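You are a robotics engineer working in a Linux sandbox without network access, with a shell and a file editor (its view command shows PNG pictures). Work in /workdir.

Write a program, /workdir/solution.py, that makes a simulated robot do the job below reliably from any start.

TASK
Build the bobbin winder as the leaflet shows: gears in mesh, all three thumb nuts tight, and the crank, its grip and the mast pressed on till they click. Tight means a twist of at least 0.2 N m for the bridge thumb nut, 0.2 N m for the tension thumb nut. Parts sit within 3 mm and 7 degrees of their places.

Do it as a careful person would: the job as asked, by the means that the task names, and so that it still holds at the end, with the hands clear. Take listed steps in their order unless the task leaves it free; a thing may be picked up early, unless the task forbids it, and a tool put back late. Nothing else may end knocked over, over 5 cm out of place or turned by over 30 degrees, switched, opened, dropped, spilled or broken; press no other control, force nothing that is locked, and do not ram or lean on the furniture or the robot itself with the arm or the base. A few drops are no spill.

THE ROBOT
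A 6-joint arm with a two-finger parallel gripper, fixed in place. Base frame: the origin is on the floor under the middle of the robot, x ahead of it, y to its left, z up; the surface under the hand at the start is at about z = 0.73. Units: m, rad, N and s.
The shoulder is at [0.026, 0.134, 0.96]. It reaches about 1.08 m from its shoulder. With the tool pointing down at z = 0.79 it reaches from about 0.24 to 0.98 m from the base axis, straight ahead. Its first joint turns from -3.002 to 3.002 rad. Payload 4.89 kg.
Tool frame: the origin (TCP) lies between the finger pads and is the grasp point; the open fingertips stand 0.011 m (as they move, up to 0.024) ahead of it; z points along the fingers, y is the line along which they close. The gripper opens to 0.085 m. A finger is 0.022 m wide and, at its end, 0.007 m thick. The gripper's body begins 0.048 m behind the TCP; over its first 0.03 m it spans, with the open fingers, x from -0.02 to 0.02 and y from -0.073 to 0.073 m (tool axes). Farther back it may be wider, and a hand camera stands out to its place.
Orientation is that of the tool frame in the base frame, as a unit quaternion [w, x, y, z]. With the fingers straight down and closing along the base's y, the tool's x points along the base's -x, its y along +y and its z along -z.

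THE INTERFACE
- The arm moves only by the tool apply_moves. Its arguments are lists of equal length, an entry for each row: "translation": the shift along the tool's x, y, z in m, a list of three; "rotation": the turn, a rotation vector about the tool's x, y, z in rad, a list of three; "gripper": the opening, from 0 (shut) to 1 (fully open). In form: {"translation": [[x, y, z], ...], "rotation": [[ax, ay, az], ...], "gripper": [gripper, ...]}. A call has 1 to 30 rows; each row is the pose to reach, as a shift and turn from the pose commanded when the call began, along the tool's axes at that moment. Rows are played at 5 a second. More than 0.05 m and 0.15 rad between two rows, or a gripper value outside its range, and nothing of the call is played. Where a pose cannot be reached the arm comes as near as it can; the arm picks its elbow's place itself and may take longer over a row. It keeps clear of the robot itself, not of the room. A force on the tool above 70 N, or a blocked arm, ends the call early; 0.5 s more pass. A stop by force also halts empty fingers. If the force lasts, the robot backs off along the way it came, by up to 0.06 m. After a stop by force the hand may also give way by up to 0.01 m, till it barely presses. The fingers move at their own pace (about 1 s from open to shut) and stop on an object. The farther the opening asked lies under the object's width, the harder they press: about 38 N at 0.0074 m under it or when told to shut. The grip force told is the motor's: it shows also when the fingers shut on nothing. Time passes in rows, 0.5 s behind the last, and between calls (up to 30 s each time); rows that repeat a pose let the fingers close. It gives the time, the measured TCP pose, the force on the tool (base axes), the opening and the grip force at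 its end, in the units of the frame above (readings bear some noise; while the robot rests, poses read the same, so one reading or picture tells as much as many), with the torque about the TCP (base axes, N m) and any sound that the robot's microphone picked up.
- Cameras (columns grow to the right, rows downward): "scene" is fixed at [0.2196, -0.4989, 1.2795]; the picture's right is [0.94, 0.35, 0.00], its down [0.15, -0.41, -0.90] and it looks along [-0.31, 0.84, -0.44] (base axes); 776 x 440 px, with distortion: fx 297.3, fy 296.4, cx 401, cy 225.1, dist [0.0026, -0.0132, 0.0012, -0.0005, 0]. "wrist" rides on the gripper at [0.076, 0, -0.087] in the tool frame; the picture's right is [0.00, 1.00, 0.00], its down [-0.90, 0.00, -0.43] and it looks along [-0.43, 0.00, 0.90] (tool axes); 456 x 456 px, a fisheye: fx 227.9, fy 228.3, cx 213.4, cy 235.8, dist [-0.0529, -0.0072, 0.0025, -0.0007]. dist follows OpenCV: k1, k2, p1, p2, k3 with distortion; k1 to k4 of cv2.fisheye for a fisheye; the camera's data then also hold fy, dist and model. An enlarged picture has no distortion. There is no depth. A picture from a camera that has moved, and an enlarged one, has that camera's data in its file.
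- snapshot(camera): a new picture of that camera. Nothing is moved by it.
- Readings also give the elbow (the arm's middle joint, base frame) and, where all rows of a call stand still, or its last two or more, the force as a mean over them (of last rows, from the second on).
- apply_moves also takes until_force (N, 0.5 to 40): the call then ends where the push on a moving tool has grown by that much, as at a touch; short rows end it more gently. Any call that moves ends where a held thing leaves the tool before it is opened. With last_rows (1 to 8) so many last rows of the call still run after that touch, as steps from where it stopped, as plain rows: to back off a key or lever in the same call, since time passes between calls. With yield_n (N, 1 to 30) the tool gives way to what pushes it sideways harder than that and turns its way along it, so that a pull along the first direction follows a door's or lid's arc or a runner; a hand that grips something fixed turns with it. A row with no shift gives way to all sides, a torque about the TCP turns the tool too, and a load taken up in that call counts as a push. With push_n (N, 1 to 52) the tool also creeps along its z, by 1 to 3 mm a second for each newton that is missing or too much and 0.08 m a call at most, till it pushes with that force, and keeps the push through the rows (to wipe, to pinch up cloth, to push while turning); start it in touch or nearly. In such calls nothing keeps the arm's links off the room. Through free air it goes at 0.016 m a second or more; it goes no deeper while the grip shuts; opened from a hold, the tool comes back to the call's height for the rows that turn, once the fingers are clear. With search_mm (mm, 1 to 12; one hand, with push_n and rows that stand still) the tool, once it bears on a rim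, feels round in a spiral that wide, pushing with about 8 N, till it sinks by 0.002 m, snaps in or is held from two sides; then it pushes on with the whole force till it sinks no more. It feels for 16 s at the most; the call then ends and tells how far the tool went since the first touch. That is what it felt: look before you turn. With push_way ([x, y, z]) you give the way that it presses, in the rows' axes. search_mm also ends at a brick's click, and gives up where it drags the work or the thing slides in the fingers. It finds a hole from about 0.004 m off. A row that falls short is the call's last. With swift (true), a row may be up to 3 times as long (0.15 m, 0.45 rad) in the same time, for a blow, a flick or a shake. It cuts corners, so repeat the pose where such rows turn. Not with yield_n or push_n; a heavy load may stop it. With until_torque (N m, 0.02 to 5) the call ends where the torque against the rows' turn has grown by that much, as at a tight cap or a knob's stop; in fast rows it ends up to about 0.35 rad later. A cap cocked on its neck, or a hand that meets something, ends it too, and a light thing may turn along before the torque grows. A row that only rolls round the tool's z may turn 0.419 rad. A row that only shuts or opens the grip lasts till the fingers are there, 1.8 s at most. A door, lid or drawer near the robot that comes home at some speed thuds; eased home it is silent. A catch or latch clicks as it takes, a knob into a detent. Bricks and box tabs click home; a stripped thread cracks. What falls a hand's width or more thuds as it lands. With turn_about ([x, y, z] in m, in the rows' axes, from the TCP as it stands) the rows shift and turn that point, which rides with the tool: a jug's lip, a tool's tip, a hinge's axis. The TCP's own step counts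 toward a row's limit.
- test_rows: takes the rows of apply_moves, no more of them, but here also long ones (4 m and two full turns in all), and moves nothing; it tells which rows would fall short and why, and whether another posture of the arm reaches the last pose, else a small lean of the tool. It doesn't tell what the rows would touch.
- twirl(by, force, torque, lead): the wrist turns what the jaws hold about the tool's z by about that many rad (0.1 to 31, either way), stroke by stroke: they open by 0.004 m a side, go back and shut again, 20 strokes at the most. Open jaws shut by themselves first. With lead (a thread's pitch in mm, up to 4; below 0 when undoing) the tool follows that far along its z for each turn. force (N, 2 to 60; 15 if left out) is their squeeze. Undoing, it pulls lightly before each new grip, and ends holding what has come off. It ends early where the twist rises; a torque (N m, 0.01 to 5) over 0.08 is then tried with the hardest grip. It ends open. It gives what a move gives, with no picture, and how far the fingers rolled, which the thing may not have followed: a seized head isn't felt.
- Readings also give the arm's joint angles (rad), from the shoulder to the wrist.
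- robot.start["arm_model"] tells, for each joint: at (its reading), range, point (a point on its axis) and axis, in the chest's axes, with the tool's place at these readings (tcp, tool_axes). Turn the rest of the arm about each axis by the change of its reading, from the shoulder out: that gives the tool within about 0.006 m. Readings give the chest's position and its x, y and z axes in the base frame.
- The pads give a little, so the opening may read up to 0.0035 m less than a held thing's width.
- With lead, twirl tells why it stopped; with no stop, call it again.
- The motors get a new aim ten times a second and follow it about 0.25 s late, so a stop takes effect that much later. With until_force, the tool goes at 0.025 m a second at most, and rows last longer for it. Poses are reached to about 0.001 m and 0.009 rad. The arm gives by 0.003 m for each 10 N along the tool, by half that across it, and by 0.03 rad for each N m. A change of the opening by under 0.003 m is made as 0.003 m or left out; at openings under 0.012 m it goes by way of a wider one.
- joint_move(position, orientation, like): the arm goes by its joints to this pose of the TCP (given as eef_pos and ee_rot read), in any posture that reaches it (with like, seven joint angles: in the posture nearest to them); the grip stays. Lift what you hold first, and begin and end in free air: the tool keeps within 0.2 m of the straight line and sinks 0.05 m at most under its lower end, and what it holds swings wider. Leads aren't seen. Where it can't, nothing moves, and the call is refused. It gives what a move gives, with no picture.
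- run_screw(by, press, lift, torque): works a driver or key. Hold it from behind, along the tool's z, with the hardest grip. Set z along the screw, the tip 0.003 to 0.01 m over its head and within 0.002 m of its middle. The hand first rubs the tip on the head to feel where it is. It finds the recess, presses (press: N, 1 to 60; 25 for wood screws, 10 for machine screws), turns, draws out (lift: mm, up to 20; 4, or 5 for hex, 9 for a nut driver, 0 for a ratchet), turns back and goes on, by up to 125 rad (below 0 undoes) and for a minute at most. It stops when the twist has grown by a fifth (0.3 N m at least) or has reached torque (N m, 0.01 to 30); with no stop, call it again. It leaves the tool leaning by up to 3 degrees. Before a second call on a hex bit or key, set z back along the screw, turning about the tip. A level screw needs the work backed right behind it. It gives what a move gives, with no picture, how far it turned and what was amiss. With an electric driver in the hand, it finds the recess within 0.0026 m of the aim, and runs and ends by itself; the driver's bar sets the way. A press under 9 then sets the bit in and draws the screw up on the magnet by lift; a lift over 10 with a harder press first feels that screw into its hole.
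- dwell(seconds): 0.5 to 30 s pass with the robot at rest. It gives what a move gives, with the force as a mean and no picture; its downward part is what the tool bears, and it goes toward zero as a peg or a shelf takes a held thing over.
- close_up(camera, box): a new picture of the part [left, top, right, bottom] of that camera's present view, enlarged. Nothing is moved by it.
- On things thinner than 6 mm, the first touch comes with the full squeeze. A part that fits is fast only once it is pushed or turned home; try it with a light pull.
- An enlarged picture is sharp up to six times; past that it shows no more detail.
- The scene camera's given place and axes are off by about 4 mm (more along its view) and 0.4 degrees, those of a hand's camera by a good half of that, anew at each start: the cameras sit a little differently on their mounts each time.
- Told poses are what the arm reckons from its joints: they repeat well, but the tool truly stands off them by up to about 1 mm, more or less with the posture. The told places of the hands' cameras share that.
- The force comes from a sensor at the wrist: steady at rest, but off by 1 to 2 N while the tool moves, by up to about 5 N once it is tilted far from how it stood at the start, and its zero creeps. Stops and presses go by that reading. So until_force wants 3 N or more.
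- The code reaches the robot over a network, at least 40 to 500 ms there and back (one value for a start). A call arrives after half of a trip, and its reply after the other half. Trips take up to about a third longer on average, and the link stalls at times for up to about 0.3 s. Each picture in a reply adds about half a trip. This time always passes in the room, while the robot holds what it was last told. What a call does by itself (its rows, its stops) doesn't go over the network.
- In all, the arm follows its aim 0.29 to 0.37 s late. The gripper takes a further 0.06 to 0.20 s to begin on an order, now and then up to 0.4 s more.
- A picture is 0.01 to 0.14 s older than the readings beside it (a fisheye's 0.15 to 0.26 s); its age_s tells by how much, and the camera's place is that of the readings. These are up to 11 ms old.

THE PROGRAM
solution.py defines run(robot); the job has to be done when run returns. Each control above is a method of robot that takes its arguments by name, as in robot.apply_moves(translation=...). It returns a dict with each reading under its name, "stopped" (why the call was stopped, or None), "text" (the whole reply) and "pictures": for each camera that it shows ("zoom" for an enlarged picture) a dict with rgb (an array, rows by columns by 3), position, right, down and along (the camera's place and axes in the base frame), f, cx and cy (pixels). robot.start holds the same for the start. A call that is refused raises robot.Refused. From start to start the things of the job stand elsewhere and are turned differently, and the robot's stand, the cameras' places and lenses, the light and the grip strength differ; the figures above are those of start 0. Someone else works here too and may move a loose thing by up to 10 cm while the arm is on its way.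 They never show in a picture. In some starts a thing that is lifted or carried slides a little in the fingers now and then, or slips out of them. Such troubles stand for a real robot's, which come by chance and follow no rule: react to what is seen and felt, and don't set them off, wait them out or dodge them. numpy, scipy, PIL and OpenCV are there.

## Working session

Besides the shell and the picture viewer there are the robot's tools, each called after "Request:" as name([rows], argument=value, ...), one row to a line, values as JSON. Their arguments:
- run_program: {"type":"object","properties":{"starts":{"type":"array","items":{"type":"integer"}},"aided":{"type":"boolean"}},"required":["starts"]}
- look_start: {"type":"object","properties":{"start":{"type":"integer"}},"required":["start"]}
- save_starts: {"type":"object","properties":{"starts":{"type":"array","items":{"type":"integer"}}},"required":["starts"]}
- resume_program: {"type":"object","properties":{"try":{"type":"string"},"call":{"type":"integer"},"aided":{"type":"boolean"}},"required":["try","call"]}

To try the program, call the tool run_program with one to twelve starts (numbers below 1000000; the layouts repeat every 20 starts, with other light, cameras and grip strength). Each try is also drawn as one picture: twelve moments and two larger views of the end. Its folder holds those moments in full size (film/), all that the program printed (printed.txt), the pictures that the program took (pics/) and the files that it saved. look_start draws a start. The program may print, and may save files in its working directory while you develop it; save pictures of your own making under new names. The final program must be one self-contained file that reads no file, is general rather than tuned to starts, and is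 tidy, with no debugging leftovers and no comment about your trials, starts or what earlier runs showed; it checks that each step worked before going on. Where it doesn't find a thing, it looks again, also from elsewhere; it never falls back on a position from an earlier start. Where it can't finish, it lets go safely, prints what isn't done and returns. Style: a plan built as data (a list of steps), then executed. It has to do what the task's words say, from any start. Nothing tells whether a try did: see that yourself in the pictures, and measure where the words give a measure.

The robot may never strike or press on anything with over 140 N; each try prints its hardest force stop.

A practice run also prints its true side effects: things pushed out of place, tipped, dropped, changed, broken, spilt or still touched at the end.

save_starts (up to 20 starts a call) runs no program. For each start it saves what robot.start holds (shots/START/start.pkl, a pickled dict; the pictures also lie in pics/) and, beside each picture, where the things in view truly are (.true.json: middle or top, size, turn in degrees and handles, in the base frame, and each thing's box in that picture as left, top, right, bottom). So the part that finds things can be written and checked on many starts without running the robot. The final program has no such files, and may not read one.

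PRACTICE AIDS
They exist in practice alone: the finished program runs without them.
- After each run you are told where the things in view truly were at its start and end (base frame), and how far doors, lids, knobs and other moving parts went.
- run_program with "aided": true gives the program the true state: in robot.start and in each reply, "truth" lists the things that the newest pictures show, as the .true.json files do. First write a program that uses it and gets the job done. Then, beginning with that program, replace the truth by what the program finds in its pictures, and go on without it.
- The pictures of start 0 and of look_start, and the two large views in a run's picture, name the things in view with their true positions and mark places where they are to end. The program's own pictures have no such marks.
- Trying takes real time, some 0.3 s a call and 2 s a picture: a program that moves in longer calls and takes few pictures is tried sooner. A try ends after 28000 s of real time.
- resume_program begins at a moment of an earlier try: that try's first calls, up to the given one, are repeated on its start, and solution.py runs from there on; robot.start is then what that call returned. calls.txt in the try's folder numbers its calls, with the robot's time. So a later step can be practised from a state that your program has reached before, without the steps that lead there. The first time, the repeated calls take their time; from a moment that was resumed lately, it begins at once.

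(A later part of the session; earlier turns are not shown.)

```bash
cd /workdir; cat dev/build.py
```

```text
# ----------------------------------------------------------------------------- the plan

@dataclass(frozen=True)
class Step:
    """One part and its place on a host: the base or an earlier step's part (mm, in the host's frame)."""
    name: str
    kind: Kind
    host: str
    place: tuple
    rise: float             # how far above its place the part begins to go over something
    finish: str = 'set'     # 'set', 'screw' or 'press'
    yaw: float = 0.0        # in the base's frame


def on_post(name, kind, post, z, finish='set', yaw=0.0):
    x, y, height = POSTS[post][:3]
    return Step(name, kind, 'base', (x, y, z), height - z, finish, yaw)


PLAN = [
    on_post('spindle gear', SPINDLE_GEAR, 'spindle', 0.5),
    on_post('large gear', LARGE_GEAR, 'large', 0.5),
    on_post('middle gear', MIDDLE_GEAR, 'middle', 0.5, yaw=np.pi / 18),
    on_post('left spacer', SPACER, 'left stud', 0),
    on_post('right spacer', SPACER, 'right stud', 0),
    Step('bridge', BRIDGE, 'base', (39, 0, 14), 36),
    on_post('left thumb nut', BLACK_NUT, 'left stud', 20, 'screw'),
    on_post('right thumb nut', BLACK_NUT, 'right stud', 20, 'screw'),
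    Step('crank', CRANK, 'large gear', (0, 0, 40), 9, 'press'),
    Step('crank grip', GRIP, 'crank', (THROW, 0, 14), 13, 'press'),
    on_post('felt', FELT, 'tension', 10),
    on_post('lower disc', DISC, 'tension', 14),
    on_post('upper disc', DISC, 'tension', 18.3),
    on_post('spring', SPRING, 'tension', 22.5),
    on_post('tension thumb nut', BRASS_NUT, 'tension', 37.5, 'screw'),
    on_post('cone holder', HOLDER, 'cone', 0),
    Step('thread cone', CONE, 'cone holder', (0, 0, 4), 28),
    Step('bobbin', BOBBIN, 'spindle gear', (0, 0, 21.5), 16),
    on_post('thread mast', MAST, 'mast', 0, 'press'),
]
SHORT = {'set': 1.8 * MM, 'screw': 8 * MM, 'press': 4 * MM}     # how far above its place a part may stop at first
SEATED = 2.4 * MM
THREAD_PITCH, TWIST, PRESS = 1.0, 0.3, 50                       # mm, N m, N
ATTEMPTS = 6


# ----------------------------------------------------------------------------- the builder

TRAVEL_ROOM = 0.014
APPROACH = 0.035
LEVEL = np.radians(5)
GRID = np.radians(15)
# how far a pose may be off when it is fitted to a picture: three shifts (m) and three turns (rad)
STANDING = np.array([2, 2, 0.02, 1, 1, 50]) * MM
LEANING = np.array([2, 2, 3, 100, 100, 50]) * MM
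GRIPPED = np.array([1, 1, 0.02, 2, 2, 50]) * MM
SLID = np.array([0.15, 1, 4, 5, 50, 50]) * MM
ON_POST = np.array([0.1, 0.1, 3, 5, 5, 50]) * MM


@dataclass
class Grasp:
    hold: Pose      # the part's pose in the tool's frame
    gap: float      # the opening with which the fingers come and go
    cost: float


def crowding(clearances):
    """A cost for coming close to things; infinite for touching one."""
    return np.inf if clearances.min() < 0.3 * MM else float(np.exp(-clearances / (4 * MM)).sum())


def approach(tool, length=APPROACH):
    return [tool.shifted(-tool.axis * back) for back in np.arange(0, length + MM, 0.005)]


def standoff(kind):
    """How far back from its grasp the fingertips are well clear of a part."""
    _, z, depth, _ = kind.hold
    return (kind.size[2] - z + depth) * MM + 0.018


def apart(a, b):
    """How far two poses differ (m), a turn counting by what it does to a point 0.1 m off."""
    return np.linalg.norm(a.p - b.p) + 0.1 * np.linalg.norm(turn_vector(a.R.T @ b.R))


def can_stand(hold, gap):
    """Whether a part held so can be stood on a flat top without the hand touching it."""
    hand = hand_balls(gap)
    return (hold.local(hand[:, :3])[:, 2] - hand[:, 3]).min() > -2 * MM


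def grasps(part, roll):
    """The ways to take hold of a part, each with a cost for leaning, shallow or off-centre holds."""
    kind, pose = part.kind, part.pose
    x, z, depth, width = np.array(kind.hold) * MM
    if kind.period > np.pi:
        level = pose.R.T @ turn(EZ * pose.yaw)
        frames = [turn(EZ * yaw) for yaw in (0, np.pi)]
        frames += [level @ frame for frame in frames] * (pose.tilt > LEVEL)
    else:
        first = bearing(pose.R[2]) if pose.tilt > LEVEL else -pose.yaw
        frames = [turn(EZ * (first + i * GRID)) for i in range(24)]
    for pitch in np.radians([0, *[s * a for a in (12, 24, 36, 48, 60, 75, 90) for s in (-1, 1)]]):
        for frame in frames:
            axes = frame @ hand_axes(0, pitch)
            world = pose.R @ axes
            lean = np.arccos(np.clip(-world[2, 2], -1, 1))
            if lean > 0.9:
                continue
            tool = Pose((x, 0, z), axes) @ Pose((0, 0, depth - tip_reach(width)))
            cost = lean + 2 * abs(world[2, 1]) + (1 + 0.3 * abs(pitch)) * (axes[2, 2] > -0.999)
            cost += 0.08 * abs(wrist_roll(Pose(part.middle, world)) - roll)
            cost += 3 * (not can_stand(tool.shifted(-3 * MM * tool.axis).inverse(), width + 0.01))
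            for shallow in np.arange(0, depth + 0.6 * MM + 3 * MM * lean, 1.5 * MM):
                for offset in (0, -5 * MM, 5 * MM):
                    for room in (10 * MM, 5 * MM):
                        yield Grasp((tool @ Pose((offset, 0, -shallow))).inverse(), width + room,
                                    cost + 300 * shallow + 120 * abs(offset) + 0.4 * (room < 10 * MM))


def wiggle(tool, pivot, radius, sway):
    """Rows that shake the tool round its pose, sideways and about the upright through a point."""
    phases = np.linspace(0, 1, ROWS)
    turned_tools = swivelled(tool, pivot, sway * np.sin(4 * np.pi * phases))
    return [turned_tool.shifted(radius * np.sin(np.pi * phase) ** 2 * heading(7.4 * np.pi * phase))
            for turned_tool, phase in zip(turned_tools, phases)]


class Builder:
    def __init__(self, robot):
        self.arm = Arm(robot)
        self.bench = None
        self.held = None        # the part in the fingers, with its pose in the tool's frame
        self.wanted = []
        self.last_seen = {}
        self.bumps = []         # where the hand has met something that it did not know of

    # ------------------------------------------------------------------------- getting about

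    def clearances(self, tools, gap, without=None, held=None):
        hand = hand_balls(gap)
        if held:
            hull = held.pose.at(held.kind.shape.hull)
            hand = np.vstack([hand, np.c_[hull, np.zeros(len(hull))]])
        cloud = [np.c_[tool.at(hand[:, :3]), hand[:, 3]] for tool in tools]
        return self.bench.clearances(np.vstack(cloud + [Posture(t.p, t.axis).balls for t in tools]), without)

    def free_height(self, tool, z, gap):
        """The lowest height from z up at which the hand, with what it holds, has room to travel."""
        while z < 1.08:
            over = Pose((*tool.p[:2], z), tool.R)
            lack = TRAVEL_ROOM - min(self.clearances([over], g, held=self.held).min() for g in {self.arm.gap, gap} - {None})
            if lack < 0:
                break
            z += lack + 0.003
        return z

    def travel(self, goal, gap=None):
        """Goes across to the goal, no higher than the things on the way call for."""
        start = self.arm.pose
        count = 3 + int(np.linalg.norm(goal.p - start.p) / 0.015 + abs(wrist_roll(goal) - wrist_roll(start)) / 0.15)
        way = between(start, goal, np.linspace(0, 1, count))
        low = min(start.p[2], goal.p[2])
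        heights = np.array([self.free_height(tool, low, gap) for tool in way])
        heights[[0, -1]] = np.maximum(heights[[0, -1]], (start.p[2], goal.p[2]))
        heights = np.minimum(np.maximum.accumulate(heights), np.maximum.accumulate(heights[::-1])[::-1])
        steps = np.abs(np.subtract.outer(np.arange(count), np.arange(count)))
        heights = (heights - 0.012 * np.clip(steps - 2, 0, None)).max(1)
        way = [Pose((*tool.p[:2], z), tool.R) for tool, z in zip(way, heights)]
        self.arm.follow(straight(start, way[0]), way, straight(way[-1], goal), gap=gap)

    def stand_over(self, point, height, yaw, gap=FULL_GAP):
        """Brings the camera as nearly over a point, and the hand as near to this yaw, as it can."""
        inward = unit((SHOULDER - point) * (1, 1, 0))
        options = [(pull * 30 + rise * 10 + abs(off), pull, rise, off) for pull in np.arange(0, 0.3, 0.03)
                   for rise in np.arange(0, 0.2, 0.03) for off in np.arange(-5, 7) * np.pi / 6]
        for _, pull, rise, off in sorted(options):
            axes = hand_axes(yaw + off)
            tool = Pose(point + pull * inward + (height + rise) * EZ - axes @ CAMERA_MOUNT.p, axes)
            if reachable(tool) and self.clearances([tool], gap).min() > TRAVEL_ROOM:
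                return self.travel(tool, gap)
        raise Trouble('there is no place to look from')

    def screens(self, without=None):
        tool = self.arm.pose
        return (self.bench.assembly(without) + [part.body for part in self.bench.loose if part is not without]
                + [(finger_screen(self.arm.gap), tool)] + ([(self.held.kind.shape, tool @ self.held.pose)] if self.held else []))

    # ------------------------------------------------------------------------- taking stock

    def survey(self):
        arm = self.arm
        yaw = np.pi / 4
        high = Pose(heading(yaw) * 0.55 + 1.25 * EZ, hand_axes(yaw))
        arm.move(Pose((*arm.pose.p[:2], 1.1), arm.pose.R), high, gap=FULL_GAP)
        picture = arm.robot.snapshot(camera='wrist')['pictures']['wrist']

        def overview():
            view = View(picture, told_pose(picture), arm.balance)
            return TopView([view], heading(yaw) * 0.636 + TRAY_Z * EZ, 0.7, 0.0025, yaw - np.pi / 2)
        arm.balance = white_balance(overview())
        self.bench = Bench(overview())
        self.find_base()
        self.calibrate()
        tops = []
        for i, tray in enumerate(self.bench.trays):
            tops.append(self.scan(tray.pose.p + 0.03 * self.bench.frame.R[:, 0]))
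            self.bench.trays[i] = Tray(tops[-1], patches(opened(BLUE.mask(tops[-1].image), 5))[0])
        self.bench.take_stock(tops, self.wanted)

    def missing(self):
        kinds = list(self.wanted)
        for part in self.bench.loose:
            kinds.remove(part.kind)
        return kinds

    def search(self, kind):
        """Looks over the bench, first where the part was last, till one of this kind shows."""
        bench = self.bench
        near = self.last_seen.get(kind, bench.frame.p)
        stations = [bench.front.at((x, y, 0)) for x in (0.15, 0.36) for y in np.linspace(-1, 1, 4) * (bench.spread + 0.12)]
        for centre in [near] + sorted(stations, key=lambda centre: np.linalg.norm(centre - near)):
            top = self.scan(centre * (1, 1, 0) + TRAY_Z * EZ)
            bench.review(top)
            bench.take_stock([top], self.missing())
            if any(part.kind is kind for part in bench.loose):
                return
        bench.refuted.clear()
        raise Trouble(f'the {kind.name} is not to be found')

    def scan(self, centre):
        self.stand_over(centre, 0.42, self.bench.frame.yaw)
        return self.arm.scan(centre * (1, 1, 0) + PLATE_Z * EZ, 0.24, 3)

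    def find_base(self):
        bench = self.bench
        self.stand_over(bench.base.p, 0.36, bench.frame.yaw)
        view = self.arm.look(bench.base.p, 0.17)
        fits = []
        for end in (0, np.pi):
            tries = [slide_search(BASE, upright(bench.base.p, bench.base.yaw + end + off), view, (EX, EY), 0.025)
                     for off in np.radians(np.arange(-6, 6.1, 1))]
            pose = refine(BASE, max(tries, key=lambda t: t[0])[1], [view], np.array([0.005, 0.005, 0, 0, 0, 0.03]),
                          reaches=(4, 2, 1.5, 1))
            marks = slide_search(POST_SET, pose, view, (EX, EY), 0.004)
            fits.append((marks[0], pose))
        bench.base = max(fits, key=lambda fit: fit[0])[1]

    def calibrate(self):
        bench, arm = self.bench, self.arm
        views, poses = [], []
        for roll, over, spots in ((0, -1, (-0.085, 0)), (1.3, 1, (0, 0.098)), (2.6, -1, (-0.085, 0)),
                                  (0, 1, (0, 0.098)), (-1.3, -1, (-0.085, 0)), (-2.6, 1, (0, 0.098))):
            tool = Posture(bench.base.at([0.06 * over, 0, 0.16]), -EZ).tool(roll)
            self.travel(tool.shifted(-0.03 * tool.R[:, 0]))
            for x in spots:
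                view = arm.look(bench.base.at([x, 0, 0.02]), 0.065)
                screens = [(finger_screen(arm.gap), arm.pose)]
                pose = slide_search(POST_SET, bench.base, view, (EX, EY), 0.007, screens)[1]
                pose = refine(POST_SET, pose, [view], np.array([0.003, 0.003, 0.003, 0, 0, 0.01]), screens)
                if support(POST_SET, pose, [view], screens) > 0.35:
                    views.append(view)
                    poses.append(pose)
        if len(views) < 5:
            raise Trouble('the posts of the base cannot be made out')
        arm.mount_error, bench.base = calibrate(POST_SET, poses, views, PLATE_Z)

    # ------------------------------------------------------------------------- picking up

    def placements(self, step, hold):
        """The tool's poses that put a part, held so, in its place."""
        seat = self.seat(step)
        period = step.kind.period or GRID
        turns = np.arange(round(2 * np.pi / period)) * period
        return [(angle, seat @ upright((0, 0, 0), angle) @ hold.inverse()) for angle in turns]

    def best_placement(self, step, grasp, roll):
        best = np.inf, 0
        for angle, tool in sorted(self.placements(step, grasp.hold), key=lambda p: abs(wrist_roll(p[1]) - roll)):
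            cost = 0.08 * abs(wrist_roll(tool) - roll)
            if cost < best[0] - 0.1 and reachable(tool):
                best = min(best, (cost + crowding(self.clearances(approach(tool, 0.02), grasp.gap)), angle))
        return best

    def choose_grasp(self, part, step):
        best = Grasp(None, 0, np.inf)
        for grasp in sorted(grasps(part, wrist_roll(self.arm.pose)), key=lambda grasp: grasp.cost):
            if grasp.cost >= best.cost - 0.3:
                break
            tool = part.pose @ grasp.hold.inverse()
            if reachable(tool) and reachable(tool.shifted(0.1 * EZ - APPROACH * tool.axis)):
                grasp.cost += crowding(self.clearances(approach(tool), grasp.gap, part))
                grasp.cost += sum(4 * np.exp(-apart(tool, bump) / 0.03) for bump in self.bumps)
                if part.kind.period > np.pi and grasp.cost < best.cost:
                    grasp.cost += min(3.0, self.best_placement(step, grasp, wrist_roll(tool))[0])
                best = min(best, grasp, key=lambda grasp: grasp.cost)
        if best.hold is None:
            raise Trouble(f'the fingers cannot get at the {part.kind.name}')
        return best

    def locate(self, part):
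        """Looks at a loose part from above; gives that view, or None if the part is not there."""
        kind, arm = part.kind, self.arm
        self.stand_over(part.middle, 0.12 + 1.6 * part.radius, bearing(-arm.pose.R[:, 0]))
< truncated lines 309-371 >
...), arm.pose.shifted(0.016 * EZ), rest=0)

    def sight_held(self, lifted=True):
        """Measures how the part sits in the fingers; once lifted, it may have slid down or turned there."""
        arm, kind = self.arm, self.held.kind
        part = Part(kind, arm.pose @ self.held.pose)
        view = arm.look(part.middle, part.radius + 0.008)
        screens = [(finger_screen(arm.gap), arm.pose)]
        x, y, _ = arm.pose.R.T
        turns = np.arange(-2, 3) * min(kind.outline_period / 5, 0.04) if kind.period else [0]

        def fit(ways, span, tips, slack):
            pinch = Pose(part.pose.at(np.array([kind.hold[0], 0, kind.hold[1]]) * MM))
            starts = [pinch @ Pose(R=turn(y * tip)) @ pinch.inverse() @ part.pose @ upright((0, 0, 0), a)
                      for tip in tips for a in turns]
            pose = max((slide_search(kind.shape, start, view, ways, span, screens) for start in starts),
                       key=lambda found: found[0])[1]
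            pose = refine(kind.shape, pose, [view], slack, screens, reaches=(0.8, 0.5, 0.4), axes=arm.pose.R)
            return support(kind.shape, pose, [view], screens), pose
        score, pose = fit((x, y), 0.0007 if lifted else 0.002, [0], GRIPPED)
        if lifted and score < 0.8 * self.held.score:
            score, pose = max((score + 0.05, pose), fit((EZ, y), 0.008, np.arange(-3, 4) * 0.05, SLID),
                              key=lambda found: found[0])
        self.held = Part(kind, arm.pose.inverse() @ pose, score)

    def free_place(self, rest, gap):
        """A pose nearby, with room round it, in which the held part can be put down; rest: how, on a floor at 0."""
        arm, bench, held = self.arm, self.bench, self.held
        hull = rest.at(held.kind.shape.hull[::3]) * (1, 1, 0)
        cloud = np.vstack([hull + 0.011 * ring * heading(a) for ring in (1, 2) for a in np.arange(6) * np.pi / 3])
        rim = cv2.convexHull(cloud[:, :2].astype(np.float32))[::2, 0]
        spots = [bench.front.at((x, y, 0)) for x in np.arange(0.06, 0.4, 0.02) for y in np.arange(-0.56, 0.57, 0.02)]
        for spot in sorted(spots, key=lambda spot: np.linalg.norm(spot - arm.pose.p) + 2 * max(0, np.hypot(*spot[:2]) - 0.75)):
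            spot[2] = bench.floor(spot) or np.inf
            if spot[2] > TRAY_Z or bench.clearances(np.array([(*spot + 0.004 * EZ, 0)])).min() < 3.5 * MM:
                continue
            options = []
            for yaw in np.arange(12) * np.pi / 6:
                place = upright(spot, bench.frame.yaw + yaw)
                tool = place @ rest @ held.pose.inverse()
                if (reachable(tool) and reachable(tool.shifted(0.1 * EZ))
                        and bench.clearances(np.c_[place.at(cloud + 0.004 * EZ), 0 * cloud[:, 0]]).min() > 3.5 * MM
                        and all(bench.floor(place.at((*corner, 0))) == spot[2] for corner in rim)):
                    room = self.clearances(approach(tool.shifted(4 * MM * EZ)) + [tool.shifted(0.03 * EZ)], gap)
                    cost = crowding(room) + 0.1 * abs(wrist_roll(tool) - wrist_roll(arm.pose))
                    options.append((cost, yaw, place @ rest))
            if options and min(options)[0] < 2:
                return min(options)[2]
        raise Trouble(f'there is no free spot for the {held.kind.name}')

    def set_down(self):
        """Puts the held part on a free spot nearby: upright, if the hand's hold allows that, or else as it hangs."""
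        arm, held = self.arm, self.held
        kind, gap = held.kind, (held.kind.hold[3] + 10) * MM
        axes = np.eye(3) if can_stand(held.pose, gap) else (arm.pose @ held.pose).R
        hull = kind.shape.hull @ axes.T
        pose = self.free_place(Pose(-np.r_[hull[:, :2].mean(0), hull[:, 2].min()], axes), gap)
        over = (pose @ held.pose.inverse()).shifted(0.02 * EZ)
        self.travel(over)
        arm.feel(over, -0.026 * EZ, 0.0015, 4)
        self.release(gap)
        self.bench.loose.append(Part(kind, pose, SURE))

    def release(self, gap, kind=None):
        kind = kind or self.held.kind
        self.arm.grip(gap)
        self.held = None
        self.arm.move(self.arm.pose.shifted(-self.arm.pose.axis * standoff(kind)))

    def fetch(self, step):
        """Takes a part for this step, upright and square in the fingers."""
        bench, kind = self.bench, step.kind
        for _ in range(8):
            if not any(part.kind is kind for part in bench.loose):
                self.search(kind)
            part = min((part for part in bench.loose if part.kind is kind), key=lambda part: part.pose.tilt - part.score)
            self.last_seen[kind] = part.middle
            grasp = self.close_in(part, step)
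            if grasp is None:
                if part.doubts > 1:
                    bench.loose.remove(part)
                    bench.refuted.append(part)
                continue
            self.pick(part, grasp)
            if part.pose.tilt < LEVEL and grasp.hold.tilt > np.pi - LEVEL:
                return grasp
            self.set_down()
        raise Trouble(f'the {kind.name} cannot be taken up')

    # ------------------------------------------------------------------------- mounting

    def seat(self, step):
        bench = self.bench
        host = Pose() if step.host == 'base' else bench.mounted[step.host].pose
        yaw = wrap(host.yaw, np.pi / 2) if step.kind is CRANK else step.yaw
        return bench.base @ upright(host.at(np.array(step.place) * MM), yaw)

    def sight_base(self, near):
        """Follows the small shifts of the base, by the posts that show round a point."""
        arm, bench = self.arm, self.bench
        view = arm.look(near + 0.02 * arm.pose.R[:, 0], 0.09)
        screens = self.screens()[2:]
        pose = slide_search(POST_SET, bench.base, view, (EX, EY), 0.003, screens)[1]
        pose = refine(POST_SET, pose, [view], np.array([1, 1, 0, 0, 0, 1]) * MM, screens)
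        if support(POST_SET, pose, [view], screens) > 0.35:
            bench.base = pose

    def sight_host(self, step):
        """Measures from above where the part that takes this step's part stands, and how it is turned."""
        arm, bench = self.arm, self.bench
        host = bench.mounted[step.host]
        self.stand_over(self.seat(step).p, 0.15, bearing(-arm.pose.R[:, 0]))
        self.sight_base(self.seat(step).p)
        kind, pose = host.kind, bench.base @ host.pose
        view = arm.look(Part(kind, pose).middle, host.radius + 0.01)
        screens = self.screens(host)
        turns = np.arange(-12, 13) * 0.035 if kind is CRANK else np.arange(4) * kind.outline_period / 4
        pose = max((slide_search(kind.shape, pose @ upright((0, 0, 0), a), view, (EX, EY), 0.001, screens)
                    for a in turns), key=lambda found: found[0])[1]
        pose = refine(kind.shape, pose, [view], STANDING, screens)
        pose = bench.base.inverse() @ (pose if kind is CRANK else oriented(kind, pose, [view], screens))
        host.pose = upright((*pose.p[:2], host.pose.p[2]), pose.yaw)

    def insert(self, step, angle):
        """Slides the held part over its post; gives how far above its place it stopped."""
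        arm = self.arm

        def home():
            return self.seat(step) @ upright((0, 0, 0), angle) @ self.held.pose.inverse()

        def left():
            return arm.pose.p[2] - home().p[2]
        hover = (step.rise + 8) * MM * EZ
        short, astride = SHORT[step.finish], (step.rise - 2.5) * MM
        for _ in range(3):
            self.travel(home().shifted(hover))
            self.sight_base(self.seat(step).p)
            self.sight_held()
            arm.feel(home().shifted(hover), -hover - 3 * MM * EZ, 0.0015, 8, yield_n=2)
            if left() > astride:
                arm.push([arm.pose] * 5, 9, search_mm=4)
            if left() < astride:
                break
        else:
            raise Trouble(f'the {step.name} does not go over its post')
        sway = min(step.kind.outline_period / 2, 0.2 if step.kind.period < np.pi else 1.2 / step.kind.size[0]) or 0.1
        for force, radius in ((5, 1.2 * MM), (8, 2 * MM), (20, 0.8 * MM), (35, 0)):
            if left() > short:
                arm.push(wiggle(arm.pose, self.seat(step).p, radius, sway), force)
        return left()

    def point_crank(self, step):
        """Turns the held crank, and the gears with it, till it points along the bridge."""
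        seat, gear = self.seat(step), self.bench.mounted[step.host]
        off = wrap(seat.yaw - self.bench.base.yaw)
        if abs(off) > np.radians(2):
            self.arm.follow(swivelled(self.arm.pose, seat.p, np.linspace(0, -off, 12)))
            gear.pose = upright(gear.pose.p, gear.pose.yaw - off)

    def place(self, step):
        arm, bench = self.arm, self.bench
        if step.host != 'base':
            self.sight_host(step)
        grasp = self.fetch(step)
        grasp.hold = self.held.pose
        cost, angle = self.best_placement(step, grasp, wrist_roll(arm.pose))
        if cost == np.inf:
            raise Trouble(f'there is no room to mount the {step.name}')
        arm.sounds.clear()
        try:
            if self.insert(step, angle) < SHORT[step.finish] and step.kind is CRANK:
                self.point_crank(step)
        except Trouble:
            if arm.holds or np.linalg.norm((arm.pose.p - self.seat(step).p)[:2]) > 0.02:
                raise
        bench.mounted[step.name] = Part(step.kind, bench.base.inverse() @ self.seat(step) @ upright((0, 0, 0), angle))
        self.wanted.remove(step.kind)
        self.release(grasp.gap)

    def sight_mounted(self, step):
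        """The best fit of a mounted part along its post."""
        part = self.bench.mounted[step.name]
        kind, seat = part.kind, self.bench.base @ part.pose
        rise = step.rise * MM
        view = self.arm.look(Part(kind, seat).middle + rise / 2 * EZ, part.radius + 0.006 + rise / 3)
        screens = self.screens(part)
        turns = np.arange(-2, 3) * min(kind.outline_period / 5, 0.04) if kind.period else [0]
        fits = []
        for middle, span, odds in ((0, SEATED, 1.0), (rise / 2 + SEATED, rise / 2, 0.8)):
            pose = max((slide_search(kind.shape, seat @ upright(middle * EZ, a), view, [EZ], span, screens) for a in turns),
                       key=lambda found: found[0])[1]
            pose = refine(kind.shape, pose, [view], ON_POST, screens)
            fits.append(Part(kind, pose, odds * likeness(kind, pose, [view], screens)))
        return max(fits, key=lambda fit: fit.score)

    def height(self, step):
        """Looks how far above its place a part sits on its post; one that is not well on it counts as loose again."""
        bench, part = self.bench, self.bench.mounted[step.name]
        seat = bench.base @ part.pose
        highest = SEATED if step.finish == 'set' else SHORT[step.finish] + 1.5 * MM
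        for look in range(3):
            if look:
                yaw = bearing(-self.arm.pose.R[:, 0]) + 2.1
                self.stand_over(seat.p - 0.07 * heading(yaw), 0.13 + part.radius, yaw)
                self.sight_base(seat.p)
            seen = self.sight_mounted(step)
            height = seen.pose.p[2] - seat.p[2]
            if seen.score > LIKELY and -SEATED < height < highest:
                part.pose = upright(part.pose.p, seen.pose.yaw - bench.base.yaw)
                return height
        del bench.mounted[step.name]
        self.wanted.append(step.kind)
        self.last_seen[step.kind] = seat.p
        bench.loose += [seen] if seen.score > LIKELY else []
        raise Trouble(f'the {step.name} is not down in its place')

    def screw(self, step, height):
        """Runs a thumb nut down its stud till the twist rises."""
        arm, kind = self.arm, step.kind
        _, z, depth, width = np.array(kind.hold) * MM
        grasp = self.seat(step).p + (z - depth + tip_reach(width) + 1.5 * MM) * EZ
        for _ in range(6):
            arm.move(Posture(grasp + max(height, 0) * EZ, -EZ).tool(wrist_roll(arm.pose)), gap=width + 0.01)
            arm.take(arm.robot.twirl(by=31, force=15, torque=TWIST, lead=THREAD_PITCH))
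            height -= arm.reply['fingers rolled'] / (2 * np.pi) * THREAD_PITCH * MM
            if arm.reply['stopped']:
                break
        tight = 'twist' in (arm.reply['stopped'] or '')
        self.release(width + 0.01, kind)
        return tight

    def press(self, step, height):
        """Presses a part home with the tips of the shut fingers; tells whether it has clicked."""
        arm, kind = self.arm, step.kind
        if not arm.sounds:
            top = self.seat(step).p + (max(height, 0) + kind.crown * MM) * EZ
            over = Posture(top + (tip_reach(0) + 0.008) * EZ, -EZ).tool(wrist_roll(arm.pose))
            back = Pose((*arm.pose.p[:2], max(arm.pose.p[2], over.p[2])), arm.pose.R)
            arm.move(back, over, gap=0)
            arm.grip(0)
            if arm.feel(over, -0.014 * EZ, 0.0015, 4):
                arm.push([arm.pose] * 10, PRESS)
            arm.move(over, back)
            arm.grip(kind.hold[3] * MM + 0.02)
        return bool(arm.sounds)

    def mount(self, step):
        if step.name not in self.bench.mounted:
            self.place(step)
        height = self.height(step)
        if step.finish != 'set':
            if not getattr(self, step.finish)(step, height):
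                raise Trouble(f'the {step.name} is not fast')
            if self.height(step) > SEATED:
                raise Trouble(f'the {step.name} is stuck above its place')

    def recover(self):
        """Gets the hand up and empty."""
        arm = self.arm
        if self.held and not arm.holds:
            self.last_seen[self.held.kind] = arm.pose.p
            self.held = None
        arm.move(arm.pose.shifted(0.03 * EZ))
        if self.held:
            self.set_down()

    def persist(self, name, work):
        """Does a piece of work, anew after each trouble; tells whether it got done."""
        for attempt in range(ATTEMPTS):
            try:
                if attempt:
                    self.recover()
                work()
                return True
            except (Trouble, self.arm.robot.Refused) as trouble:
                print(f'{name}: {trouble}')
        return False

    def withdraw(self):
        self.recover()
        self.arm.move(self.arm.pose.shifted(0.06 * EZ))

    def execute(self, plan):
        """Takes the steps in their order; gives those that are left undone."""
        left = list(plan)
        self.wanted = [step.kind for step in plan]
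        if self.persist('survey', self.survey):
            while left and self.persist(left[0].name, partial(self.mount, left[0])):
                left.pop(0)
        self.persist('withdrawal', self.withdraw)
        return left


def run(robot):
    left = Builder(robot).execute(PLAN)
    print('Not done: ' + ', '.join(step.name for step in left) if left else 'The bobbin winder is built.')
```

```bash
cd /workdir; sed -n 300,375p dev/build.py; cat dev/arm.py
```

```text
                best = min(best, grasp, key=lambda grasp: grasp.cost)
        if best.hold is None:
            raise Trouble(f'the fingers cannot get at the {part.kind.name}')
        return best

    def locate(self, part):
        """Looks at a loose part from above; gives that view, or None if the part is not there."""
        kind, arm = part.kind, self.arm
        self.stand_over(part.middle, 0.12 + 1.6 * part.radius, bearing(-arm.pose.R[:, 0]))
        top = arm.scan(part.middle, 0.025 + part.radius, 1)
        screens = self.screens(part)
        pose = slide_search(kind.shape, part.pose, top, (EX, EY), 0.005, screens)[1]
        pose = refine(kind.shape, pose, [top], LEANING if pose.tilt > LEVEL else STANDING, screens)
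        seen = [Part(kind, pose, likeness(kind, pose, [top], screens))]
        for toppled in (False, True):
            if max(other.score for other in seen) < SURE:
                seen += sightings(kind, top, self.bench.floor, toppled, 2, screens)
        best = max(seen, key=lambda other: other.score)
        if best.score < LIKELY:
            return None
        self.bench.settle(part, oriented(kind, best.pose, [top], screens), top.pose.p)
        return top

    def measure(self, part, top, grasp):
        """Adds a look from over the grasp to the one from above; tells whether the two agree."""
        kind, screens = part.kind, self.screens(part)
        tool = part.pose @ grasp.hold.inverse()
        self.travel(tool.shifted(-tool.axis * standoff(kind)), grasp.gap)
        views = [top, self.arm.look(part.middle, 0.012 + part.radius)]
        screens = screens[:-1] + self.screens(part)[-1:]
        free = slide_search(kind.shape, part.pose, views[1], [unit(top.pose.p - part.middle)], 0.012, screens)[1]
        free = refine(kind.shape, free, views, LEANING, screens)
        fits = [(likeness(kind, free, views, screens), free)]
        level = self.bench.floor(part.middle) or BENCH_Z
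        for z in {level, level + REST * MM * (kind.rests is not None)} if min(free.tilt, part.pose.tilt) < 0.25 else ():
            for start in (part.pose, free):
                pose = refine(kind.shape, upright((*start.p[:2], z), start.yaw), views, STANDING, screens)
                fits.append((likeness(kind, pose, views, screens) + 0.08, pose))
        part.score, pose = max(fits, key=lambda fit: fit[0])
        self.bench.settle(part, pose, top.pose.p)
        return likeness(kind, part.pose, views[1:], screens) > LIKELY

    def close_in(self, part, step):
        """Settles on a grasp, with the hand over it; None if the part is not borne out."""
        top = self.locate(part)
        for _ in range(3 if top else 0):
            grasp = self.choose_grasp(part, step)
            before = part.pose
            if not self.measure(part, top, grasp):
                part.doubts += 1
                return None
            if apart(before, part.pose) < 0.005:
                return grasp
        part.doubts += 1 if top else 2
        return None

    def pick(self, part, grasp):
        arm, kind = self.arm, part.kind
        tool = part.pose @ grasp.hold.inverse()
        way = tool.axis * standoff(kind)
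        if arm.feel(tool.shifted(-way), way, 0.004, 6):
            self.bumps.append(tool)
            raise Trouble(f'the fingers met something on their way to the {kind.name}')
        if not arm.clasp(kind.hold[3] * MM):
            arm.grip(grasp.gap)
            raise Trouble(f'the fingers did not close on the {kind.name}')
        self.bench.loose.remove(part)
        if kind.rests and abs(part.pose.p[2] - TRAY_Z - REST * MM) < MM:
            self.bench.rests.append((kind.rests, part.pose))
        self.held = Part(kind, arm.pose.inverse() @ part.pose)
        self.sight_held(lifted=False)
        arm.move(arm.pose.shifted(0.004 * EZ), arm.pose.shifted(0.016 * EZ), rest=0)

    def sight_held(self, lifted=True):
        """Measures how the part sits in the fingers; once lifted, it may have slid down or turned there."""
        arm, kind = self.arm, self.held.kind


# ----------------------------------------------------------------------------- the arm

STRAIGHT_DOWN = np.diag([-1.0, 1.0, -1.0])
CAMERA_MOUNT = Pose([0.076, 0, -0.0875], turn(EY * np.radians(-25.5)) @ np.array([[0, -1, 0], [1, 0, 0], [0, 0, 1.0]]))
SHOULDER = np.array([0.06, 0.0, 0.96])
SIDE_OFFSET, HAND_LENGTH, WRIST_LINK = 0.134, 0.242, 0.1
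MAX_STRETCH, MAX_ROLL = 0.795, 2.9
FULL_GAP, PAD_GIVE = 0.085, 0.0045
ARM_GIVE = 0.38 * MM    # for each newton along the tool
STRIDE, LADEN_STRIDE, ROW_TURN, ROWS = 0.045, 0.03, 0.135, 30


def hand_axes(yaw, pitch=0.0):
    """Tool axes: fingers down and the camera behind them as seen along yaw; pitch points them back."""
    return turn(EZ * yaw) @ STRAIGHT_DOWN @ turn(EY * pitch)


def tip_reach(gap):
    """How far the fingertips stand ahead of the TCP."""
    link = 57.15 * MM
    return 0.024 - 0.92 * (link - np.sqrt(link ** 2 - (gap / 2 - 4.9 * MM) ** 2))


def balls(low, high, radius):
    """Balls (x, y, z, radius) that fill a box; sizes in mm, result in m."""
    lines = [np.linspace(a + radius, b - radius, int(np.ceil((b - a - 2 * radius) / (1.6 * radius))) + 1)
             for a, b in zip(low, high)]
    return np.stack(np.meshgrid(*lines, [radius]), -1).reshape(-1, 4) * MM


FINGER = np.vstack([balls((-11.5, 0, -8), (11.5, 9, 0.3), 2), balls((-12, 0, -21), (12, 14, -6), 4),
                    balls((-13, 0, -44), (13, 22, -17), 7), balls((-21, -4, -78), (21, 44, -40), 12)])
HAND = np.vstack([balls((-24, -76, -84), (24, 76, -46), 16), balls((-50, -66, -130), (50, 66, -76), 18),
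                  balls((24, -28, -130), (104, 28, -62), 24), balls((-50, -50, -240), (50, 50, -105), 50)])


def hand_balls(gap):
    finger = FINGER + (0, gap / 2, tip_reach(gap), 0)
    return np.vstack([finger, finger * (1, -1, 1, 1), HAND])


def finger_screen(gap):
    """The fingers as things that hide what lies behind them."""
    inner, tip = gap / 2 / MM - 0.7, tip_reach(gap) / MM + 1
    return Shape(blocks=[((-12, min(s * inner, s * (inner + thick)), -60), (12, max(s * inner, s * (inner + thick)), end))
                         for s in (-1, 1) for thick, end in ((10, tip), (15, tip - 7), (24, tip - 20))])


class Posture:
    """How the wrist stands when the tool is at p and points along axis."""

    def __init__(self, p, axis):
        self.p, self.axis = p, axis
        self.wrist = p - HAND_LENGTH * axis
        off = self.wrist - SHOULDER
        self.radius = np.hypot(*off[:2])
        across = heading(bearing(off) + np.arccos(min(1.0, SIDE_OFFSET / self.radius)))
        self.link = unit(np.cross(axis, across))
        self.knuckle = self.wrist - WRIST_LINK * self.link
        self.forearm = self.knuckle - SIDE_OFFSET * across

    def roll(self, tool):
        return float(np.arctan2(tool.R[:, 1] @ -self.link, tool.R[:, 0] @ -self.link))

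    def tool(self, roll):
        x = -np.cos(roll) * self.link - np.sin(roll) * np.cross(self.link, self.axis)
        return Pose(self.p, np.column_stack([x, np.cross(self.axis, x), self.axis]))

    @property
    def balls(self):
        return np.c_[[self.wrist, self.knuckle, self.forearm], [0.075] * 3]


def wrist_roll(tool):
    return Posture(tool.p, tool.axis).roll(tool)


def reachable(tool):
    posture = Posture(tool.p, tool.axis)
    return (np.linalg.norm(posture.forearm - SHOULDER) < MAX_STRETCH and posture.radius > 0.23
            and abs(posture.roll(tool)) < MAX_ROLL)


def between(start, goal, shares):
    """Poses on the straight way from start to goal; the wrist rolls the way that its joint allows."""
    roll, lean = wrist_roll(start), turn_vector(swing(start.axis, goal.axis))
    return [Posture(start.p + s * (goal.p - start.p), turn(s * lean) @ start.axis).tool(
        roll + s * (wrist_roll(goal) - roll)) for s in shares]


def eased(way, stride):
    """Rows along a way (poses) that speed up and slow down; stride is the longest row."""
    lengths = np.cumsum([0] + [max(np.linalg.norm(b.p - a.p) / stride, np.linalg.norm(turn_vector(a.R.T @ b.R)) / ROW_TURN)
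                               for a, b in zip(way, way[1:])])
    pace = np.zeros(0)
    while pace.sum() < lengths[-1] - 0.003:
        ranks = np.arange(len(pace) + 1)
        pace = np.minimum(0.35 * (np.minimum(ranks, ranks[::-1]) + 1), 1.0)
    marks = np.interp(np.cumsum(pace) / max(pace.sum(), 1e-9) * lengths[-1], lengths, np.arange(len(way)))
    legs = np.minimum(marks.astype(int), len(way) - 2)
    return [between(way[i], way[i + 1], [mark - i])[0] for i, mark in zip(legs, marks)]


def swivelled(tool, pivot, angles):
    """The tool's poses as it is turned by these angles about the upright through a point."""
    return [upright(pivot, angle) @ tool.shifted(-pivot) for angle in angles]


def straight(start, goal):
    return between(start, goal, np.linspace(0, 1, 9))


class Arm:
    """Moves in the base frame, and pictures from the hand camera."""

    def __init__(self, robot):
        self.robot = robot
        self.sounds = []
        self.holds = 0.0        # the width of what the fingers hold
        self.take(robot.start)
        self.lens = {k: v for k, v in robot.start['pictures']['wrist'].items() if k != 'rgb'}
        self.frame_size = np.array(robot.start['pictures']['wrist']['rgb'].shape[1::-1])
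        self.mount_error = Pose()
        self.balance = np.ones(3)
        self.gap_order = FULL_GAP

    def take(self, reply):
        w, x, y, z = reply['ee_rot']
        self.pose = Pose(reply['eef_pos'], Rotation.from_quat([x, y, z, w]).as_matrix())
        self.gap = reply['finger_gap']
        self.reply = reply
        self.sounds += [reply['heard']] if reply.get('heard') else []
        if self.holds and self.gap < self.holds - PAD_GIVE:
            self.holds = 0.0
            raise Trouble('the part slipped out of the fingers')

    @property
    def camera(self):
        return self.pose @ CAMERA_MOUNT @ self.mount_error

    def play(self, poses, gap=None, **options):
        """Plays rows given as poses in the base frame; tells why they were stopped, if they were."""
        self.gap_order = self.gap_order if gap is None else float(np.clip(gap, 0, FULL_GAP))
        origin = self.pose
        for i in range(0, len(poses), ROWS):
            steps = [origin.inverse() @ pose for pose in poses[i:i + ROWS]]
            self.take(self.robot.apply_moves(
                translation=[s.p.tolist() for s in steps], rotation=[turn_vector(s.R).tolist() for s in steps],
                gripper=[self.gap_order / FULL_GAP] * len(steps), **options))
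            if self.reply['stopped']:
                return self.reply['stopped']
            origin = poses[i + len(steps) - 1]
        return None

    def follow(self, *ways, gap=None, rest=2):
        """Goes along these ways through free air."""
        rows = [row for way in ways for row in eased(way, LADEN_STRIDE if self.holds else STRIDE)]
        stopped = self.play(rows + [ways[-1][-1]] * (rest if rows else 1), gap)
        if stopped:
            raise Trouble(f'the arm was stopped on its way ({stopped})')

    def move(self, *goals, **options):
        self.follow(*map(straight, [self.pose, *goals], goals), **options)

    def feel(self, start, way, pace, force, **options):
        """Goes straight from a pose nearby, at this pace (m a row); tells whether it touched something."""
        count = int(np.ceil(np.linalg.norm(way) / pace))
        rows = [start.shifted(way * i / count) for i in range(count + 1)]
        return self.play(rows, until_force=force, **options) is not None

    def push(self, rows, force, **options):
        """Plays rows while it presses along the tool, then lets the pressure go."""
        self.play(rows, push_n=force, **options)
        self.play([self.pose.shifted(ARM_GIVE * (self.pose.axis @ self.reply['ft_force']) * self.pose.axis)] * 2)

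    def grip(self, gap):
        self.holds = 0.0
        self.play([self.pose] * 2, gap)

    def clasp(self, width):
        """Closes on a thing of this width; tells whether it is there."""
        self.grip(width - 0.012)
        if -PAD_GIVE < self.gap - width < 0.002:
            self.holds = width
        return bool(self.holds)

    def picture(self, box):
        """An enlarged picture; its camera's place tells the tool's pose more finely than the readings do."""
        picture = self.robot.close_up(camera='wrist', box=[float(v) for v in box])['pictures']['zoom']
        self.pose = told_pose(picture) @ CAMERA_MOUNT.inverse()
        return View(picture, told_pose(picture) @ self.mount_error, self.balance)

    def look(self, centre, radius):
        """An enlarged picture of the ball round a point."""
        middle = self.camera.local(centre)
        across = unit(np.cross(middle, EY))
        ring = [middle + radius * (np.cos(a) * across + np.sin(a) * unit(np.cross(middle, across)))
                for a in np.arange(8) * np.pi / 4]
        pixels = to_pixels(self.lens, np.array(ring))
        return self.picture((*np.clip(pixels.min(0), 0, self.frame_size - 20),
                             *np.clip(pixels.max(0), 20, self.frame_size)))

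    def scan(self, centre, half, count):
        """A top view of the level square round a point, from count by count enlarged pictures."""
        yaw = bearing(-self.pose.R[:, 0])
        tile = np.array([(x, y, 0) for x in (-1.06, 0, 1.06) for y in (-1.06, 0, 1.06)]) * half / count
        ticks = ((np.arange(count) * 2 + 1) / count - 1) * half
        views = []
        for x in ticks:
            for y in ticks:
                pixels = to_pixels(self.lens, self.camera.local(upright(centre, yaw).at(tile + (x, y, 0))))
                views.append(self.picture((*np.clip(pixels.min(0), 0, self.frame_size - 20),
                                           *np.clip(pixels.max(0), 20, self.frame_size))))
        return TopView(views, centre, half, half / count / (228 if count == 1 else 150), yaw)
```

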